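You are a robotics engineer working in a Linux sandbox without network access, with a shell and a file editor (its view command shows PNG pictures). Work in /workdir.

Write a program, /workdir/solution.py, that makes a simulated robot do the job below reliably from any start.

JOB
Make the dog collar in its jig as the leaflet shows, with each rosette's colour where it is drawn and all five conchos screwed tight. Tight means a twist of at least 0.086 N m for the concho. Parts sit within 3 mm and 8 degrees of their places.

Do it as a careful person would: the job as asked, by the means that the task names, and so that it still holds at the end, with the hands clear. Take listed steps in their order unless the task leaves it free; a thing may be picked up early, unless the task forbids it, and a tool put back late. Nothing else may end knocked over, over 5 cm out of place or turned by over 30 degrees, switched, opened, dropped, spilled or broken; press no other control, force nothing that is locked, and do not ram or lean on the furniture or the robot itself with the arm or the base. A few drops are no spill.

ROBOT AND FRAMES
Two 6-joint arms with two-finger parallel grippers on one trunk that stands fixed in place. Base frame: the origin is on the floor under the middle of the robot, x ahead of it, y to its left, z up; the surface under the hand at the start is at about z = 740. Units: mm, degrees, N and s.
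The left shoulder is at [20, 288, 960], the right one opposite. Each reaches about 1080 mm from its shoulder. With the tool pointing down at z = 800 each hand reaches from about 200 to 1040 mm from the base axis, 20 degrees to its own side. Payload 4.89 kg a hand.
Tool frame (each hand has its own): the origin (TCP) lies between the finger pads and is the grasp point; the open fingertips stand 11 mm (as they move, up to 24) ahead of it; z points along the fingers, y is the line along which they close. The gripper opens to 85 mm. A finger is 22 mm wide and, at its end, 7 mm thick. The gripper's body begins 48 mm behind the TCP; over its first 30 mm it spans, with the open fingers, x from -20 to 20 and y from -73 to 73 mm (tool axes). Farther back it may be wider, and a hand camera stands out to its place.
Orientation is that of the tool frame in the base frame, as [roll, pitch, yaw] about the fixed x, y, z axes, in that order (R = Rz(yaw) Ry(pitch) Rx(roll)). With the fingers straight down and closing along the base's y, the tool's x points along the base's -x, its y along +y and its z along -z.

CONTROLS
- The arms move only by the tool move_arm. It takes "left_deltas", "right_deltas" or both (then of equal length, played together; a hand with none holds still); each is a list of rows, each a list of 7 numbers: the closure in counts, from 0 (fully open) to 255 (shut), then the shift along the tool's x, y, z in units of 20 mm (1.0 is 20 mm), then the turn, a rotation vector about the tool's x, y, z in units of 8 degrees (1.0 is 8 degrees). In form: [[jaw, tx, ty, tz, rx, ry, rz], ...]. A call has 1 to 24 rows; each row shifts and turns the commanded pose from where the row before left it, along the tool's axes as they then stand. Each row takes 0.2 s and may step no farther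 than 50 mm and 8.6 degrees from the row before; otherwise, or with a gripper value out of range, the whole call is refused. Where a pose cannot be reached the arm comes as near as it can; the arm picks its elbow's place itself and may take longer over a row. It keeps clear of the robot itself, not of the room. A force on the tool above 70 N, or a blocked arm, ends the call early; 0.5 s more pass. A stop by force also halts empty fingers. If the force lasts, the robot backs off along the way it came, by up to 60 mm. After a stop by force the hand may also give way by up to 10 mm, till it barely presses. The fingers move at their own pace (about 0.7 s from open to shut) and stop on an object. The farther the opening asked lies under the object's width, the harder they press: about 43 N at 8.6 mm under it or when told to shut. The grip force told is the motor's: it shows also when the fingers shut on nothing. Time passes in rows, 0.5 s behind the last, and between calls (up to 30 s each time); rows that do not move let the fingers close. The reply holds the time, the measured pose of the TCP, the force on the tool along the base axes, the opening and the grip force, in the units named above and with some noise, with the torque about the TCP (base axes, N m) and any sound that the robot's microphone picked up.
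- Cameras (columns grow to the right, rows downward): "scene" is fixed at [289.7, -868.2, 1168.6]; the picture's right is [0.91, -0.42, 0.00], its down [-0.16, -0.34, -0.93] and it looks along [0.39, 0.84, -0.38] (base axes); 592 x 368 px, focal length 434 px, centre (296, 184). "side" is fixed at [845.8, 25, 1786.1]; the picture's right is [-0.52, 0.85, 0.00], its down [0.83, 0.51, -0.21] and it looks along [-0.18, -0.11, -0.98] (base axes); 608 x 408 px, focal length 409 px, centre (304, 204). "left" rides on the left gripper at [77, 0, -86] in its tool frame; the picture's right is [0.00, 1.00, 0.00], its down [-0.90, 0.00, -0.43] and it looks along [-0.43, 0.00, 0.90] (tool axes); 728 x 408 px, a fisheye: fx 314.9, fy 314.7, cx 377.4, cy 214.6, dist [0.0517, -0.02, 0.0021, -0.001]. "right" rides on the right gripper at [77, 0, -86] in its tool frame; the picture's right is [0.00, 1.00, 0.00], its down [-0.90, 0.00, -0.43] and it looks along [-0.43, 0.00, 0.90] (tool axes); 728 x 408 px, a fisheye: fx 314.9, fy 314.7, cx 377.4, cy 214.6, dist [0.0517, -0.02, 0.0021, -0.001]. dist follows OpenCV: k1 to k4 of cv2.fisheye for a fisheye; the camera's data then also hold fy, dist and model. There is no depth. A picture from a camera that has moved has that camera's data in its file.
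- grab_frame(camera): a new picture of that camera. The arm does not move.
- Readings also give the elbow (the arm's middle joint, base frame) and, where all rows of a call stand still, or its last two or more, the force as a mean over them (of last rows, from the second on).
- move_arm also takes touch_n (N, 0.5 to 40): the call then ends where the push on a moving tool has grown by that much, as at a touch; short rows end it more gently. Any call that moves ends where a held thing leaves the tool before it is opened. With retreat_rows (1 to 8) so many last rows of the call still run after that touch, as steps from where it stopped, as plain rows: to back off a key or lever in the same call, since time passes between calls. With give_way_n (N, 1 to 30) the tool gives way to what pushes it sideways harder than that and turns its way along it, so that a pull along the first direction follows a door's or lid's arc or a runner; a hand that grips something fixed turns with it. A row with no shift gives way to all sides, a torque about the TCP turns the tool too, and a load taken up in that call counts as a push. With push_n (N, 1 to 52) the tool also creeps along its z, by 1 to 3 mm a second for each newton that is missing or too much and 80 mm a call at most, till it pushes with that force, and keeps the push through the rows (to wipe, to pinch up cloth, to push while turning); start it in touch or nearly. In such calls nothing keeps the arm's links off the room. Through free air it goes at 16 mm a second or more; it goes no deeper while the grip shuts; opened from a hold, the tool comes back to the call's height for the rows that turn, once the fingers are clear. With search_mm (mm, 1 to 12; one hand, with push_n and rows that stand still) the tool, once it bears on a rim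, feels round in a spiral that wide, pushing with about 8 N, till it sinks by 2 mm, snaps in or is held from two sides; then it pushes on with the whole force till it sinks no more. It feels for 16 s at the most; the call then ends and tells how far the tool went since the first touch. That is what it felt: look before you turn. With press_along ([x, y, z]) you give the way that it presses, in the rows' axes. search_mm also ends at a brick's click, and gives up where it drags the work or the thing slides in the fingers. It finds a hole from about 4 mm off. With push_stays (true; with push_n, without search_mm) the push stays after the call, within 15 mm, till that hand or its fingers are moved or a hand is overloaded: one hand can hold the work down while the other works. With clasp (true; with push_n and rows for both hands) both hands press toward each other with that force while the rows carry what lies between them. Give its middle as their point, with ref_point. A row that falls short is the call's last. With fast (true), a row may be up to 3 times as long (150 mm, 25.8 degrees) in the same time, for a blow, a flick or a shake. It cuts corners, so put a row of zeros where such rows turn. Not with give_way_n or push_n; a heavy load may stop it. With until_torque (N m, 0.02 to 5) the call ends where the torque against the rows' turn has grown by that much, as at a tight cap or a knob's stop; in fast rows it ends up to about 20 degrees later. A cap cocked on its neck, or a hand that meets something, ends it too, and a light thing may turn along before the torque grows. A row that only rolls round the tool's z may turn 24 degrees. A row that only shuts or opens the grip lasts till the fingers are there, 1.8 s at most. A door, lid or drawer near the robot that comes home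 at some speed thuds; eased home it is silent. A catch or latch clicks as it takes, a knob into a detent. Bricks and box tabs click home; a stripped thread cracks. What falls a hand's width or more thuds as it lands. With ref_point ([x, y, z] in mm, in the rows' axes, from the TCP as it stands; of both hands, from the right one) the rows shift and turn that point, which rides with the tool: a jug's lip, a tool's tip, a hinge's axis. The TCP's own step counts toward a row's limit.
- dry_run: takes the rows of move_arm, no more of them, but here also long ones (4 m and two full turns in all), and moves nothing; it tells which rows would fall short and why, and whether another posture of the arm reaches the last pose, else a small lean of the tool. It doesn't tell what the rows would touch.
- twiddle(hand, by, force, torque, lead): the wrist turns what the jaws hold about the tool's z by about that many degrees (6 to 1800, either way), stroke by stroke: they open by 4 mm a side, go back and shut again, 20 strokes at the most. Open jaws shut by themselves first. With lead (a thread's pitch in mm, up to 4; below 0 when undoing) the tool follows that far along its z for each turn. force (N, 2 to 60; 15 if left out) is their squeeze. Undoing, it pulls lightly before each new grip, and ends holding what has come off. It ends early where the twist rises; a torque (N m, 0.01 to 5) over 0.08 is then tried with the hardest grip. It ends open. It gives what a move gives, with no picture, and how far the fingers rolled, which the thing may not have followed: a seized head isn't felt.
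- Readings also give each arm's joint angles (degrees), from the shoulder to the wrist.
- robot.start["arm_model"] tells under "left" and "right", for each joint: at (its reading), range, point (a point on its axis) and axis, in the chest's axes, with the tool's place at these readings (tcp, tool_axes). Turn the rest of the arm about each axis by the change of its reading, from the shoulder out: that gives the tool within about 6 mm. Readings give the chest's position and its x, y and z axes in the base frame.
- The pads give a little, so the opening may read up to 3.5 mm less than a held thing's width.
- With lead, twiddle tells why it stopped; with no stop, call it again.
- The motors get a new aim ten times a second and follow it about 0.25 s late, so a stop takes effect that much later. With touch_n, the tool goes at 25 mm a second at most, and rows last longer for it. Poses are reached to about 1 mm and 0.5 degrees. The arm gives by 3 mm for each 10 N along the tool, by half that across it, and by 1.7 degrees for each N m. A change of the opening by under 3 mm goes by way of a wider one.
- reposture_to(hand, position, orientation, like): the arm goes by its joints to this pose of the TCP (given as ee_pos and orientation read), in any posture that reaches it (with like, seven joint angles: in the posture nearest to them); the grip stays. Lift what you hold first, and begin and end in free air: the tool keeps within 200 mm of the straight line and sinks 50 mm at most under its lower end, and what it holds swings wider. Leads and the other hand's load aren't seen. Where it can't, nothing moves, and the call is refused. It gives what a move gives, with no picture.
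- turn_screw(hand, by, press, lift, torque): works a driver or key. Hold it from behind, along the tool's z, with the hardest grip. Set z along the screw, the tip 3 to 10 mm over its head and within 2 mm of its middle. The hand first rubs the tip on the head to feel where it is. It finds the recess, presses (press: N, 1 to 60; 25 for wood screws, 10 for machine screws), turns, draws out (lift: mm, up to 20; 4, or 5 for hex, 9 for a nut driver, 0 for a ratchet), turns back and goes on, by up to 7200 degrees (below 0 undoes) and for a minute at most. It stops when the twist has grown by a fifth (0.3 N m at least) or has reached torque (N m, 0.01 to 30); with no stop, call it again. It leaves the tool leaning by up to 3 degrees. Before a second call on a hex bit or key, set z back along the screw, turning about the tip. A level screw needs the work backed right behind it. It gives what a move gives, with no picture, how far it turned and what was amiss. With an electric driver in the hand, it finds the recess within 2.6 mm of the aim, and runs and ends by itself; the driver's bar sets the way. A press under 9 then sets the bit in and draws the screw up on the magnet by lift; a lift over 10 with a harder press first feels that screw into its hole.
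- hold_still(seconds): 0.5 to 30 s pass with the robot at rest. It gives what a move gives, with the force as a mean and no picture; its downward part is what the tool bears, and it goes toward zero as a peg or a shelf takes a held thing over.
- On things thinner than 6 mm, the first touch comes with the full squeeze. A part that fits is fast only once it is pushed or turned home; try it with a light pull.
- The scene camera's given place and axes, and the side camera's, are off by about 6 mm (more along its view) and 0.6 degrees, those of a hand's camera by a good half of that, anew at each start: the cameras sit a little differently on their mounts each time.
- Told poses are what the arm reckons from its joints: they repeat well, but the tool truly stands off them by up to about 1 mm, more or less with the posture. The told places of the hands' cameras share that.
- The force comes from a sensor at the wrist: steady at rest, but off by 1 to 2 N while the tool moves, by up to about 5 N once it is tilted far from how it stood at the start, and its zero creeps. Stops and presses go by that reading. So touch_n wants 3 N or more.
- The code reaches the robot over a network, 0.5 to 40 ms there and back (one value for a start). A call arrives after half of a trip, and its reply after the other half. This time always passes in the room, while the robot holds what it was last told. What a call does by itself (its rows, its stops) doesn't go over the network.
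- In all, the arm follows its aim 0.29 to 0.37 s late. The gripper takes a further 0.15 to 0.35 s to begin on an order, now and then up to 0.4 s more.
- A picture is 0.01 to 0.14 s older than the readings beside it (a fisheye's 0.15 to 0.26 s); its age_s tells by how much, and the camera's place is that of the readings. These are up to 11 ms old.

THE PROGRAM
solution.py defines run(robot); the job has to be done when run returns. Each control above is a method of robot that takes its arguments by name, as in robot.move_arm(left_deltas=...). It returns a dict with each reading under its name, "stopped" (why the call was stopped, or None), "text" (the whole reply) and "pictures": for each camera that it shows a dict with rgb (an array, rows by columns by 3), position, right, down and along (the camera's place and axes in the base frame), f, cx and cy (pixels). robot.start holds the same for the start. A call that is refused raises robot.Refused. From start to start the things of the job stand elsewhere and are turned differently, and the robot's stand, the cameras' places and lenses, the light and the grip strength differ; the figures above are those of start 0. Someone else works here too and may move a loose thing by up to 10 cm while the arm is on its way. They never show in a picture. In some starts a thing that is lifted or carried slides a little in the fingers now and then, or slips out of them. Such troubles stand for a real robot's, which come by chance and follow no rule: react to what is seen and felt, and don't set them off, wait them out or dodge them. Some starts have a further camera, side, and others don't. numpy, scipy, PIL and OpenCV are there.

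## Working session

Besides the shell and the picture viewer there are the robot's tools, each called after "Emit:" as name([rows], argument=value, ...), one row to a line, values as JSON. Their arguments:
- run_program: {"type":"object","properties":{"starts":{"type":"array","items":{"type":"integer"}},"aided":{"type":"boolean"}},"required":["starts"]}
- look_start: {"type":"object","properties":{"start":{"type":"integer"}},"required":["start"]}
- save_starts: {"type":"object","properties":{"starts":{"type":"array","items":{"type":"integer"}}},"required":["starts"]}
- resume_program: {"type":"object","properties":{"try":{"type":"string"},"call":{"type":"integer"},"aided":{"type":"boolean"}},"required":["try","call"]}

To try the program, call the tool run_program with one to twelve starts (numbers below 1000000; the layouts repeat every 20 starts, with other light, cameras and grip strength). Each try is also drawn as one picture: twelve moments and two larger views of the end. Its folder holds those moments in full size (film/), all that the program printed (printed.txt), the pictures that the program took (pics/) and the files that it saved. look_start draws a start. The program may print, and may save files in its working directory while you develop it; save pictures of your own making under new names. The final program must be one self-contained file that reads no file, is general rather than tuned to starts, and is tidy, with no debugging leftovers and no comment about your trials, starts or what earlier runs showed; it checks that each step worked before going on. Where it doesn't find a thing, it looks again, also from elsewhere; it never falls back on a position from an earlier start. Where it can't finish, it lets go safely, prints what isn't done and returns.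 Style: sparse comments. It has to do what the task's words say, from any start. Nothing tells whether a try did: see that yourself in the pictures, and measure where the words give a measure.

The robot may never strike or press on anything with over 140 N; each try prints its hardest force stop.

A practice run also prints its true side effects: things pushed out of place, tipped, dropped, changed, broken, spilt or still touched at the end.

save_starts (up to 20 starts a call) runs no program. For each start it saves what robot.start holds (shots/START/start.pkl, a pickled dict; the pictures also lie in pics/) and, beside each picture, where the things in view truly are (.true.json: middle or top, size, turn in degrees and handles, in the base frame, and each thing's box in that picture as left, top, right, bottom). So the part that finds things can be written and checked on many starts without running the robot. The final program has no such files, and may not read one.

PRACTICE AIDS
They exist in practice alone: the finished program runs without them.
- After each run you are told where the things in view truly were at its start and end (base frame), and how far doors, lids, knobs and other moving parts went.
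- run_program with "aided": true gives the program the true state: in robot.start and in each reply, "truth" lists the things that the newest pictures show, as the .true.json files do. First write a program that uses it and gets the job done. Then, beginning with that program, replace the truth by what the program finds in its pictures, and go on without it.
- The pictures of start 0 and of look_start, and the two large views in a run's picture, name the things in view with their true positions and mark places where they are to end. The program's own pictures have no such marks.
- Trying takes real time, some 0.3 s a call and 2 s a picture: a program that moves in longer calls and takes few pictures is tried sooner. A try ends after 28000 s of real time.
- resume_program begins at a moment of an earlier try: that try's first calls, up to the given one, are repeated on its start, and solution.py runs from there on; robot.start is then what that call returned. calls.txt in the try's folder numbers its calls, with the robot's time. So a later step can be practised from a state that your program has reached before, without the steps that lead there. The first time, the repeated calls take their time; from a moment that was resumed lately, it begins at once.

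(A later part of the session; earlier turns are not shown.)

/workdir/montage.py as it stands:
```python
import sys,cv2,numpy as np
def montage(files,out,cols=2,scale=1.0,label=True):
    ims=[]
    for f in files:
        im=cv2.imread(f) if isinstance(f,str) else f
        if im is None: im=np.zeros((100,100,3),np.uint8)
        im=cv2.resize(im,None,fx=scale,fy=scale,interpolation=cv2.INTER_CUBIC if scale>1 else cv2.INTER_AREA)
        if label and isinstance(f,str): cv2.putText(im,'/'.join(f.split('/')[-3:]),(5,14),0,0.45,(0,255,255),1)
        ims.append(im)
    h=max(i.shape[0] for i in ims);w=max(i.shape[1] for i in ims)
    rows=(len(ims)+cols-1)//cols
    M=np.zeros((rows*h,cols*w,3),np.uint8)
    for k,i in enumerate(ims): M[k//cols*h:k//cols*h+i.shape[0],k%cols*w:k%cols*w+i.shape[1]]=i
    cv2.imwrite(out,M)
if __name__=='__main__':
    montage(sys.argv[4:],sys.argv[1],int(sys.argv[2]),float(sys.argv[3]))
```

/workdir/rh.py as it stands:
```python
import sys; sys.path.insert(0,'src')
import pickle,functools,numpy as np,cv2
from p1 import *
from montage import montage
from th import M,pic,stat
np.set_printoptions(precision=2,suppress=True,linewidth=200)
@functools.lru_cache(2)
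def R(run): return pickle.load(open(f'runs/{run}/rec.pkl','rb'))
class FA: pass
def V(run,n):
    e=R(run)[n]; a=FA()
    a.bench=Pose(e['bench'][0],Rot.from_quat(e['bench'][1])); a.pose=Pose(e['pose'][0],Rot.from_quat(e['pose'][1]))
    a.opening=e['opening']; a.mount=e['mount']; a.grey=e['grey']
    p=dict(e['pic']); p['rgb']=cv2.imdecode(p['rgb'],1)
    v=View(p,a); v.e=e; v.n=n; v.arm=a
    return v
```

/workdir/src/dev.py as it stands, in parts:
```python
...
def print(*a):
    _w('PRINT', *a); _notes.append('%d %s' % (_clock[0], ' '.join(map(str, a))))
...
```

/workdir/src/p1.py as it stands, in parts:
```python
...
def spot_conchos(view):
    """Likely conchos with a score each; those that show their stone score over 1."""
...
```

Emit:
run_program(starts=[200,201,203,204,209,337], aided=true)

```text
start 200: the program ran to its end; ended at 501 s after 298 calls; force stops 0; side effects: none; picture: runs/040_start200/film.png
truly, at the start (base frame, mm): face strap middle [720.0, -45.0, 764.0], turned -90.0 degrees; inlay strip middle [780.0, -45.0, 763.0], turned -90.0 degrees; large rosette middle [750.0, 285.0, 763.0], turned -90.0 degrees; large rosette middle [675.0, -305.0, 763.0], turned -90.0 degrees; large rosette middle [605.0, 285.0, 763.0], turned -90.0 degrees; large rosette middle [675.0, -375.0, 763.0], turned -90.0 degrees; large rosette middle [675.0, 215.0, 763.0], turned -90.0 degrees; small rosette middle [605.0, -305.0, 762.0], turned -90.0 degrees; small rosette middle [605.0, 215.0, 762.0], turned -90.0 degrees; small rosette middle [750.0, -375.0, 762.0], turned -90.0 degrees; small rosette middle [675.0, 285.0, 762.0], turned -90.0 degrees; small rosette middle [605.0, -375.0, 762.0], turned -90.0 degrees; concho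 middle [837.0, 43.0, 745.0], turned 65.0 degrees; concho middle [845.0, -52.0, 745.0], turned -22.0 degrees; concho middle [808.0, 260.0, 757.0], turned 165.0 degrees; concho middle [902.0, -242.0, 745.0], turned 18.0 degrees
truly, at the end (base frame, mm): face strap middle [720.0, -45.0, 764.0], turned -90.0 degrees; inlay strip middle [780.0, -45.0, 763.0], turned -90.0 degrees; large rosette middle [750.0, 285.0, 763.0], turned -90.0 degrees; large rosette middle [675.0, -305.0, 763.0], turned -90.0 degrees; large rosette middle [605.0, 285.0, 763.0], turned -90.0 degrees; large rosette middle [731.0, -231.0, 754.0], turned 159.0 degrees; large rosette middle [675.0, 215.0, 763.0], turned -90.0 degrees; small rosette middle [605.0, -305.0, 762.0], turned -90.0 degrees; small rosette middle [605.0, 215.0, 762.0], turned -90.0 degrees; small rosette middle [750.0, -375.0, 762.0], turned -90.0 degrees; small rosette middle [675.0, 285.0, 762.0], turned -90.0 degrees; small rosette middle [605.0, -375.0, 762.0], turned -90.0 degrees; concho middle [837.0, 43.0, 745.0], turned 65.0 degrees; concho middle [845.0, -52.0, 745.0], turned -22.0 degrees; concho middle [808.0, 260.0, 757.0], turned 165.0 degrees; concho middle [902.0, -242.0, 745.0], turned 18.0 degrees
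501 The collar is made.

start 201: the program ran to its end; ended at 559 s after 327 calls; force stops 0; side effects: none; picture: runs/040_start201/film.png
truly, at the start (base frame, mm): face strap middle [670.0, 105.0, 764.0], turned -90.0 degrees; inlay strip middle [730.0, 105.0, 763.0], turned -90.0 degrees; large rosette middle [700.0, 435.0, 763.0], turned -90.0 degrees; large rosette middle [625.0, -155.0, 763.0], turned -90.0 degrees; large rosette middle [555.0, 435.0, 763.0], turned -90.0 degrees; large rosette middle [625.0, -225.0, 763.0], turned -90.0 degrees; large rosette middle [625.0, 365.0, 763.0], turned -90.0 degrees; small rosette middle [555.0, -155.0, 762.0], turned -90.0 degrees; small rosette middle [555.0, 365.0, 762.0], turned -90.0 degrees; small rosette middle [700.0, -225.0, 762.0], turned -90.0 degrees; small rosette middle [625.0, 435.0, 762.0], turned -90.0 degrees; small rosette middle [555.0, -225.0, 762.0], turned -90.0 degrees; concho middle [496.0, 121.0, 745.0], turned 102.0 degrees; concho middle [797.0, 294.0, 745.0], turned 69.0 degrees; concho middle [473.0, 221.0, 745.0], turned -103.0 degrees; concho middle [494.0, -29.0, 745.0], turned -71.0 degrees
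truly, at the end (base frame, mm): face strap middle [670.0, 105.0, 764.0], turned -90.0 degrees; inlay strip middle [729.0, 106.0, 763.0], turned -89.0 degrees; large rosette middle [700.0, 435.0, 763.0], turned -90.0 degrees; large rosette middle [625.0, -155.0, 763.0], turned -90.0 degrees; large rosette middle [555.0, 435.0, 763.0], turned -90.0 degrees; large rosette middle [680.0, -82.0, 754.0], turned 23.0 degrees; large rosette middle [625.0, 365.0, 763.0], turned -90.0 degrees; small rosette middle [556.0, -155.0, 762.0], turned -90.0 degrees; small rosette middle [555.0, 365.0, 762.0], turned -90.0 degrees; small rosette middle [701.0, -225.0, 762.0], turned -90.0 degrees; small rosette middle [625.0, 435.0, 762.0], turned -90.0 degrees; small rosette middle [556.0, -225.0, 762.0], turned -90.0 degrees; concho middle [496.0, 121.0, 745.0], turned 102.0 degrees; concho middle [797.0, 294.0, 745.0], turned 69.0 degrees; concho middle [473.0, 221.0, 745.0], turned -103.0 degrees; concho middle [494.0, -29.0, 745.0], turned -71.0 degrees
559 The collar is made.

start 203: the program ran to its end; ended at 250 s after 166 calls; force stops 0; side effects: collar large4 is still touched; picture: runs/040_start203/film.png
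truly, at the start (base frame, mm): face strap middle [670.0, 105.0, 764.0], turned -90.0 degrees; inlay strip middle [730.0, 105.0, 763.0], turned -90.0 degrees; large rosette middle [700.0, 435.0, 763.0], turned -90.0 degrees; large rosette middle [625.0, -155.0, 763.0], turned -90.0 degrees; large rosette middle [555.0, 435.0, 763.0], turned -90.0 degrees; large rosette middle [625.0, -225.0, 763.0], turned -90.0 degrees; large rosette middle [625.0, 365.0, 763.0], turned -90.0 degrees; small rosette middle [555.0, -155.0, 762.0], turned -90.0 degrees; small rosette middle [555.0, 365.0, 762.0], turned -90.0 degrees; small rosette middle [700.0, -225.0, 762.0], turned -90.0 degrees; small rosette middle [625.0, 435.0, 762.0], turned -90.0 degrees; small rosette middle [555.0, -225.0, 762.0], turned -90.0 degrees; concho middle [486.0, 271.0, 745.0], turned -110.0 degrees; concho middle [494.0, 384.0, 745.0], turned 24.0 degrees; concho middle [791.0, 298.0, 745.0], turned -122.0 degrees; concho middle [830.0, -189.0, 745.0], turned 179.0 degrees
truly, at the end (base frame, mm): face strap middle [670.0, 105.0, 764.0], turned -90.0 degrees; inlay strip middle [732.0, 107.0, 763.0], turned -91.0 degrees; large rosette middle [700.0, 435.0, 763.0], turned -90.0 degrees; large rosette middle [625.0, -155.0, 763.0], turned -90.0 degrees; large rosette middle [555.0, 435.0, 763.0], turned -90.0 degrees; large rosette middle [686.0, -84.0, 778.0], turned 68.0 degrees; large rosette middle [625.0, 365.0, 763.0], turned -90.0 degrees; small rosette middle [555.0, -155.0, 762.0], turned -90.0 degrees; small rosette middle [555.0, 365.0, 762.0], turned -90.0 degrees; small rosette middle [700.0, -225.0, 762.0], turned -90.0 degrees; small rosette middle [625.0, 435.0, 762.0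], turned -90.0 degrees; small rosette middle [555.0, -225.0, 762.0], turned -90.0 degrees; concho middle [486.0, 271.0, 745.0], turned -110.0 degrees; concho middle [494.0, 384.0, 745.0], turned 24.0 degrees; concho middle [791.0, 298.0, 745.0], turned -122.0 degrees; concho middle [830.0, -189.0, 745.0], turned 179.0 degrees
line 1324, in run
    job.work()
    ~~~~~~~~^^
  File "solution.py", line 1465, in work
    _work(self)
    ~~~~~^^^^^^
  File "solution.py", line 1309, in work
    step(*arguments, attempt)
    ~~~~^^^^^^^^^^^^^^^^^^^^^
  File "solution.py", line 1464, in <lambda>
    self.steps = self.steps[:2] + [('flip', lambda *a: flips(self, *a), *((LARGE, 'cream'), (SMALL, 'red'), (LARGE, 'teal'), (SMALL, 'teal'))[k])]
                                                       ~~~~~^^^^^^^^^^
  File "solution.py", line 1450, in flips
    set_down(arm, spot - down(yaw).apply(hold.at * [1, 0, 0]), yaw)
                                         ^^^^^^^
AttributeError: 'NoneType' object has no attribute 'at'

start 204: the program ran to its end; ended at 592 s after 340 calls; force stops 0; side effects: none; picture: runs/040_start204/film.png
truly, at the start (base frame, mm): face strap middle [620.0, 55.0, 764.0], turned -90.0 degrees; inlay strip middle [680.0, 55.0, 763.0], turned -90.0 degrees; large rosette middle [650.0, 385.0, 763.0], turned -90.0 degrees; large rosette middle [575.0, -205.0, 763.0], turned -90.0 degrees; large rosette middle [505.0, 385.0, 763.0], turned -90.0 degrees; large rosette middle [575.0, -275.0, 763.0], turned -90.0 degrees; large rosette middle [575.0, 315.0, 763.0], turned -90.0 degrees; small rosette middle [505.0, -205.0, 762.0], turned -90.0 degrees; small rosette middle [505.0, 315.0, 762.0], turned -90.0 degrees; small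 rosette middle [650.0, -275.0, 762.0], turned -90.0 degrees; small rosette middle [575.0, 385.0, 762.0], turned -90.0 degrees; small rosette middle [505.0, -275.0, 762.0], turned -90.0 degrees; concho middle [410.0, 188.0, 745.0], turned -51.0 degrees; concho middle [739.0, 358.0, 745.0], turned -117.0 degrees; concho middle [684.0, 432.0, 751.0], turned -11.0 degrees; concho middle [626.0, -210.0, 757.0], turned -161.0 degrees
truly, at the end (base frame, mm): face strap middle [620.0, 55.0, 764.0], turned -90.0 degrees; inlay strip middle [679.0, 58.0, 763.0], turned -90.0 degrees; large rosette middle [650.0, 385.0, 763.0], turned -90.0 degrees; large rosette middle [575.0, -205.0, 763.0], turned -90.0 degrees; large rosette middle [505.0, 385.0, 763.0], turned -90.0 degrees; large rosette middle [629.0, -136.0, 754.0], turned 112.0 degrees; large rosette middle [575.0, 315.0, 763.0], turned -90.0 degrees; small rosette middle [505.0, -205.0, 762.0], turned -90.0 degrees; small rosette middle [505.0, 315.0, 762.0], turned -90.0 degrees; small rosette middle [650.0, -275.0, 762.0], turned -90.0 degrees; small rosette middle [575.0, 385.0, 762.0], turned -90.0 degrees; small rosette middle [505.0, -275.0, 762.0], turned -90.0 degrees; concho middle [410.0, 188.0, 745.0], turned -51.0 degrees; concho middle [739.0, 358.0, 745.0], turned -117.0 degrees; concho middle [684.0, 432.0, 751.0], turned -13.0 degrees; concho middle [626.0, -210.0, 757.0], turned -161.0 degrees
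591 The collar is made.

start 209: the program ran to its end; ended at 570 s after 339 calls; force stops 0; side effects: none; picture: runs/040_start209/film.png
truly, at the start (base frame, mm): face strap middle [520.0, 105.0, 764.0], turned -90.0 degrees; inlay strip middle [580.0, 105.0, 763.0], turned -90.0 degrees; large rosette middle [550.0, 435.0, 763.0], turned -90.0 degrees; large rosette middle [475.0, -155.0, 763.0], turned -90.0 degrees; large rosette middle [405.0, 435.0, 763.0], turned -90.0 degrees; large rosette middle [475.0, -225.0, 763.0], turned -90.0 degrees; large rosette middle [475.0, 365.0, 763.0], turned -90.0 degrees; small rosette middle [405.0, -155.0, 762.0], turned -90.0 degrees; small rosette middle [405.0, 365.0, 762.0], turned -90.0 degrees; small rosette middle [550.0, -225.0, 762.0], turned -90.0 degrees; small rosette middle [475.0, 435.0, 762.0], turned -90.0 degrees; small rosette middle [405.0, -225.0, 762.0], turned -90.0 degrees; concho middle [489.0, 306.0, 757.0], turned -33.0 degrees; concho middle [343.0, 419.0, 745.0], turned -21.0 degrees; concho middle [466.0, 519.0, 745.0], turned -112.0 degrees; concho middle [389.0, 109.0, 757.0], turned -176.0 degrees
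truly, at the end (base frame, mm): face strap middle [520.0, 108.0, 764.0], turned -90.0 degrees; inlay strip middle [581.0, 106.0, 763.0], turned -91.0 degrees; large rosette middle [550.0, 435.0, 763.0], turned -90.0 degrees; large rosette middle [475.0, -155.0, 763.0], turned -90.0 degrees; large rosette middle [405.0, 435.0, 763.0], turned -90.0 degrees; large rosette middle [541.0, -87.0, 754.0], turned 25.0 degrees; large rosette middle [475.0, 365.0, 763.0], turned -90.0 degrees; small rosette middle [405.0, -155.0, 762.0], turned -90.0 degrees; small rosette middle [405.0, 365.0, 762.0], turned -90.0 degrees; small rosette middle [550.0, -225.0, 762.0], turned -90.0 degrees; small rosette middle [475.0, 435.0, 762.0], turned -90.0 degrees; small rosette middle [405.0, -225.0, 762.0], turned -90.0 degrees; concho middle [489.0, 306.0, 757.0], turned -33.0 degrees; concho middle [343.0, 419.0, 745.0], turned -21.0 degrees; concho middle [466.0, 519.0, 745.0], turned -112.0 degrees; concho middle [389.0, 109.0, 757.0], turned -176.0 degrees
570 The collar is made.

start 337: the program ran to its end; ended at 507 s after 298 calls; force stops 1, the hardest at 70 N; side effects: none; picture: runs/040_start337/film.png
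truly, at the start (base frame, mm): face strap middle [520.0, 55.0, 764.0], turned -90.0 degrees; inlay strip middle [580.0, 55.0, 763.0], turned -90.0 degrees; large rosette middle [550.0, 385.0, 763.0], turned -90.0 degrees; large rosette middle [475.0, -205.0, 763.0], turned -90.0 degrees; large rosette middle [405.0, 385.0, 763.0], turned -90.0 degrees; large rosette middle [475.0, -275.0, 763.0], turned -90.0 degrees; large rosette middle [475.0, 315.0, 763.0], turned -90.0 degrees; small rosette middle [405.0, -205.0, 762.0], turned -90.0 degrees; small rosette middle [405.0, 315.0, 762.0], turned -90.0 degrees; small rosette middle [550.0, -275.0, 762.0], turned -90.0 degrees; small rosette middle [475.0, 385.0, 762.0], turned -90.0 degrees; small rosette middle [405.0, -275.0, 762.0], turned -90.0 degrees; concho middle [327.0, 397.0, 745.0], turned 20.0 degrees; concho middle [637.0, 27.0, 745.0], turned -135.0 degrees; concho middle [672.0, 171.0, 745.0], turned -141.0 degrees; concho middle [589.0, -128.0, 757.0], turned -172.0 degrees
truly, at the end (base frame, mm): face strap middle [521.0, 55.0, 764.0], turned -90.0 degrees; inlay strip middle [580.0, 55.0, 763.0], turned -90.0 degrees; large rosette middle [550.0, 385.0, 763.0], turned -90.0 degrees; large rosette middle [475.0, -205.0, 763.0], turned -90.0 degrees; large rosette middle [405.0, 385.0, 763.0], turned -90.0 degrees; large rosette middle [530.0, -129.0, 754.0], turned -157.0 degrees; large rosette middle [475.0, 315.0, 763.0], turned -90.0 degrees; small rosette middle [405.0, -205.0, 762.0], turned -90.0 degrees; small rosette middle [405.0, 315.0, 762.0], turned -90.0 degrees; small rosette middle [550.0, -275.0, 762.0], turned -90.0 degrees; small rosette middle [475.0, 385.0, 762.0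], turned -90.0 degrees; small rosette middle [405.0, -275.0, 762.0], turned -90.0 degrees; concho middle [327.0, 397.0, 745.0], turned 20.0 degrees; concho middle [637.0, 27.0, 745.0], turned -135.0 degrees; concho middle [672.0, 171.0, 745.0], turned -141.0 degrees; concho middle [589.0, -128.0, 757.0], turned -172.0 degrees
507 The collar is made.
```

```bash
cd /workdir && cp good_035.py solution.py; for d in runs/040_*; do echo == $d $(grep -m1 "locate_rosette" $d/log.txt | cut -d']' -f2 | cut -c1-22) $(grep "shows_grooves" $d/log.txt | awk '{printf "%s", substr($NF,1,1)}'); grep -B3 -m1 "turn_rosette_over" $d/log.txt | grep lower | tail -1; grep TRIAL $d/log.txt | awk '{k=$3"/"$4"/"$5"/"$6; a[k]=a[k]" "substr($7,1,1)":"$8">"$9","$10} END {for (k in a) print "  ",k,a[k]}' | sort; done
```

```text
== runs/040_start200 large rosette teal [ FF
 194.3   lower False 1.3 P([145.23, -166.94, 29.2] h90.05 t67.4) 36.7
   -0.7/35/11/0  T:24.2>25.5,36.7 T:24.1>25.2,36.7 T:24.4>25.5,36.7
   0.5/35/11/0  F:23.8>25.5,38.3 T:24.3>25.5,36.7 T:24.2>25.4,36.7
   0/-35/11/0  T:24.0>25.4,36.7 T:24.0>25.3,36.7 T:24.1>25.3,36.7
   0/22/11/0  T:24.3>25.6,36.7 T:24.4>26.0,36.7 T:24.3>25.8,36.7
   0/35/11/-2.5  T:24.3>25.6,36.7 T:24.3>25.3,36.7 T:24.1>25.6,36.7
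   0/35/7/0  T:24.4>25.3,36.7 T:24.4>25.4,36.7 T:24.2>25.4,36.7
== runs/040_start201 large rosette teal [ FFFF
 196.2   lower False 2.0 P([145.15, -167.24, 29.9] h90.01 t67.8) 36.8
   -0.7/35/11/0  F:23.8>25.4,38.4 T:24.3>25.6,36.8 T:24.1>25.3,36.8
   0.5/35/11/0  F:23.8>26.1,38.0 T:24.1>25.4,36.8 T:24.1>25.4,36.8
   0/-35/11/0  T:24.3>25.5,36.8 T:24.3>25.7,36.8 T:24.5>25.7,36.8
   0/22/11/0  T:24.5>25.8,36.8 T:24.4>25.9,36.8 T:24.5>25.7,36.8
   0/35/11/-2.5  F:24.1>25.9,38.0 T:24.1>25.6,36.8 T:24.3>25.7,36.8
   0/35/7/0  T:24.4>25.4,36.8 T:24.3>25.5,36.8 T:24.3>25.4,36.8
== runs/040_start203 large rosette teal [ FF
 194.7   lower False 1.9 P([145.9, -166.9, 28.8] h90.22 t67.6) 36.9
   0.5/35/11/0  F:33.2>34.5,29.1
== runs/040_start204 large rosette teal [ FFFFF
 194.7   lower False 0.9 P([145.21, -166.04, 29.2] h90.18 t67.5) 36.7
   -0.7/35/11/0  F:24.0>25.6,38.4 T:24.3>25.5,36.7 T:24.4>25.5,36.7
   0.5/35/11/0  F:23.7>26.1,38.1 T:24.5>25.6,36.7 T:24.5>25.6,36.7
   0/-35/11/0  T:23.9>25.4,36.7 T:24.1>25.2,36.7 T:24.3>25.4,36.7
   0/22/11/0  F:24.0>29.5,26.5 T:24.6>25.7,36.7 T:24.5>25.8,36.7
   0/35/11/-2.5  F:23.9>25.6,38.4 T:24.5>25.6,36.7 T:24.5>25.5,36.7
   0/35/7/0  T:24.6>25.5,36.7 T:24.5>25.6,36.7 T:24.3>25.6,36.7
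== runs/040_start209 large rosette teal [ FFFFF
 189.5   lower False 1.2 P([145.45, -165.53, 29.8] h89.83 t67.8) 36.8
   -0.7/35/11/0  F:23.6>25.3,38.4 T:24.2>25.3,37.6 T:24.1>25.2,37.2
   0.5/35/11/0  F:23.7>25.6,38.4 T:24.2>25.1,37.6 T:24.1>25.3,37.2
   0/-35/11/0  T:24.0>25.5,38.0 T:24.0>25.3,37.2 F:23.7>25.5,38.4
   0/22/11/0  F:24.4>29.0,30.9 T:24.5>25.6,37.6 T:24.2>25.5,37.2
   0/35/11/-2.5  T:23.7>25.3,38.4 T:24.2>25.3,37.6 T:24.3>25.3,37.2
   0/35/7/0  T:23.7>25.4,38.0 T:24.1>25.3,37.2 F:24.2>26.2,34.9
== runs/040_start337 large rosette teal [ FF
 193.9   lower False 1.3 P([95.38, -165.89, 30.4] h90.37 t67.3) 36.8
   -0.7/35/11/0  T:24.2>25.4,36.8 T:24.1>25.3,36.8 T:24.2>25.3,36.8
   0.5/35/11/0  F:23.8>25.7,38.4 T:24.1>25.5,36.8 T:24.3>25.5,36.8
   0/-35/11/0  T:24.3>25.3,36.8 T:24.1>25.5,36.8 T:24.2>25.6,36.8
   0/22/11/0  T:24.2>25.8,36.8 T:24.3>25.7,36.8 T:24.3>25.6,36.8
   0/35/11/-2.5  T:24.2>25.4,36.8 T:24.0>25.3,36.8 T:24.1>25.4,36.8
   0/35/7/0  T:24.3>25.5,36.8 T:24.0>25.3,36.8 T:24.2>25.3,36.8
```

```bash
cd /workdir && grep -n -B6 -A3 "force" runs/040_start337/log.txt | grep -v "every row" | cut -c1-220 | head -14; awk '$1>160' runs/040_start203/log.txt | grep -v "TEXT\|solution\|~" | cut -c1-170 | head -18; python3 - <<'EOF'
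from rh import *
for s in (200,201,203,204,209,337):
    run=f'040_start{s}'
    for n,e in enumerate(R(run)):
        if 'turn_rosette_over' in e['by']:
            v=V(run,n); print(s,[(l.at[:2].round().tolist(),round(l.score,2)) for l in spot_conchos(v)])
EOF
```

```text
47- 211.9   lower True 20.5 P([100.07, -173.1, 21.3] h-38.53 t0.1) 49.6
48- 214.6   closed 39.6
49- 214.6 pick_up [right large rosette P([99.96, -173.41, 0.0] h-1.21 t0.0) -38.71 0.00] -> P([0.0, -0.0, 22.8] h-37.32 t0.0)
50- 214.6 pick_rosette [right V29 large rosette P([99.96, -173.41, 2.55] h-1.21 t2.4) 0] -> P([0.0, -0.0, 22.8] h-37.32 t0.0)
51- 223.7   lower False 19.5 P([94.77, -189.49, 23.1] h89.47 t0.1) 39.6
52- 231.9   lower False 21.8 P([95.36, -194.79, 23.8] h90.03 t34.6) 49.6
53: 235.7     TEXT 151 ['stops so far: 1, the hardest at 70 N', 'stopped in row 2 (right hand): the force on the tool passed its limit at 70 N (the readings are from after the stop); the commanded pose is now the measure
54- 235.7 TRIAL 0.5 35 11 0 False 23.8 25.7 38.4 24.8
55- 237.3     TEXT 152 ['stops so far: 1, the hardest at 70 N']
56- 238.4     TEXT 153 ['stops so far: 1, the hardest at 70 N']
 160.8   lower True 29.5 P([39.8, -329.9, 29.5] h-22.10 t0.1) 50.0
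 163.7   closed 36.9
 163.7 pick_up [right large rosette P([39.75, -330.07, 9.0] h0.03 t0.0) -22.47 0.00] -> P([-0.01, -0.0, 20.6] h-22.73 t0.1)
 163.7 pick_rosette [right V26 large rosette P([39.75, -330.07, 10.4] h0.03 t1.0) 0] -> P([-0.01, -0.0, 20.6] h-22.73 t0.1)
 167.1 TRUTH large[197,-165,166] y-68 t1
 175.5   lower False 19.5 P([144.9, -190.4, 22.9] h89.80 t0.1) 36.9
 183.7   lower True 21.8 P([145.5, -194.2, 23.7] h90.04 t35.0) 47.2
 187.1   closed 36.9
 194.7   lower False 1.9 P([145.9, -166.9, 28.8] h90.22 t67.6) 36.9
 197.1 turn_rosette_over [right P([-0.01, -0.0, 20.6] h-22.73 t0.1) [L([113.0, -331.0] 1.00 sr) L([-32.0, -331.0] 1.00 st) L([-32.0, -261.0] 1.00 st) L([-31.0, 258.0] 1.0
 204.1 TRUTH large[147,-172,2] y-22 t180
 206.7 locate_rosette [[V29 V30] large rosette teal [ 145.  -168.     3.5]] -> P([146.2, -171.77, 2.79] h7.59 t1.4)
 206.7 shows_grooves [[V29 V30] large rosette P([146.2, -171.77, 2.79] h7.59 t1.4)] -> False
 211.9   lower True 20.5 P([146.2, -171.3, 21.1] h-15.10 t0.1) 49.6
 214.1   closed 39.6
 214.1 pick_up [right large rosette P([146.2, -171.77, 0.0] h7.59 t0.0) -14.91 0.00] -> P([-0.29, -0.0, 22.5] h-22.69 t0.0)
 214.1 pick_rosette [right V29 large rosette P([146.2, -171.77, 2.79] h7.59 t1.4) 0] -> P([-0.29, -0.0, 22.5] h-22.69 t0.0)
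 221.2   lower False 19.5 P([94.8, -190.3, 32.2] h89.80 t0.2) 38.0
200 [([265.0, -198.0], 0.09), ([209.0, -6.0], 0.09), ([205.0, 88.0], 0.08), ([267.0, -199.0], 1.97), ([210.0, -8.0], 0.27), ([107.0, -99.0], 0.04), ([128.0, -99.0], 0.03)]
201 [([107.0, -99.0], 0.04)]
203 [([243.0, -292.0], 0.08), ([245.0, -294.0], 1.95), ([107.0, -98.0], 0.04), ([127.0, -84.0], 0.03)]
204 [([195.0, -71.0], 1.8), ([92.0, -266.0], 1.69), ([108.0, -98.0], 0.05), ([147.0, -7.0], 0.05)]
209 [([107.0, -98.0], 0.04)]
337 [([239.0, 115.0], 0.08), ([207.0, -27.0], 0.08), ([203.0, -28.0], 1.75), ([192.0, -278.0], 1.72), ([155.0, -183.0], 1.61), ([108.0, -99.0], 0.03)]
```

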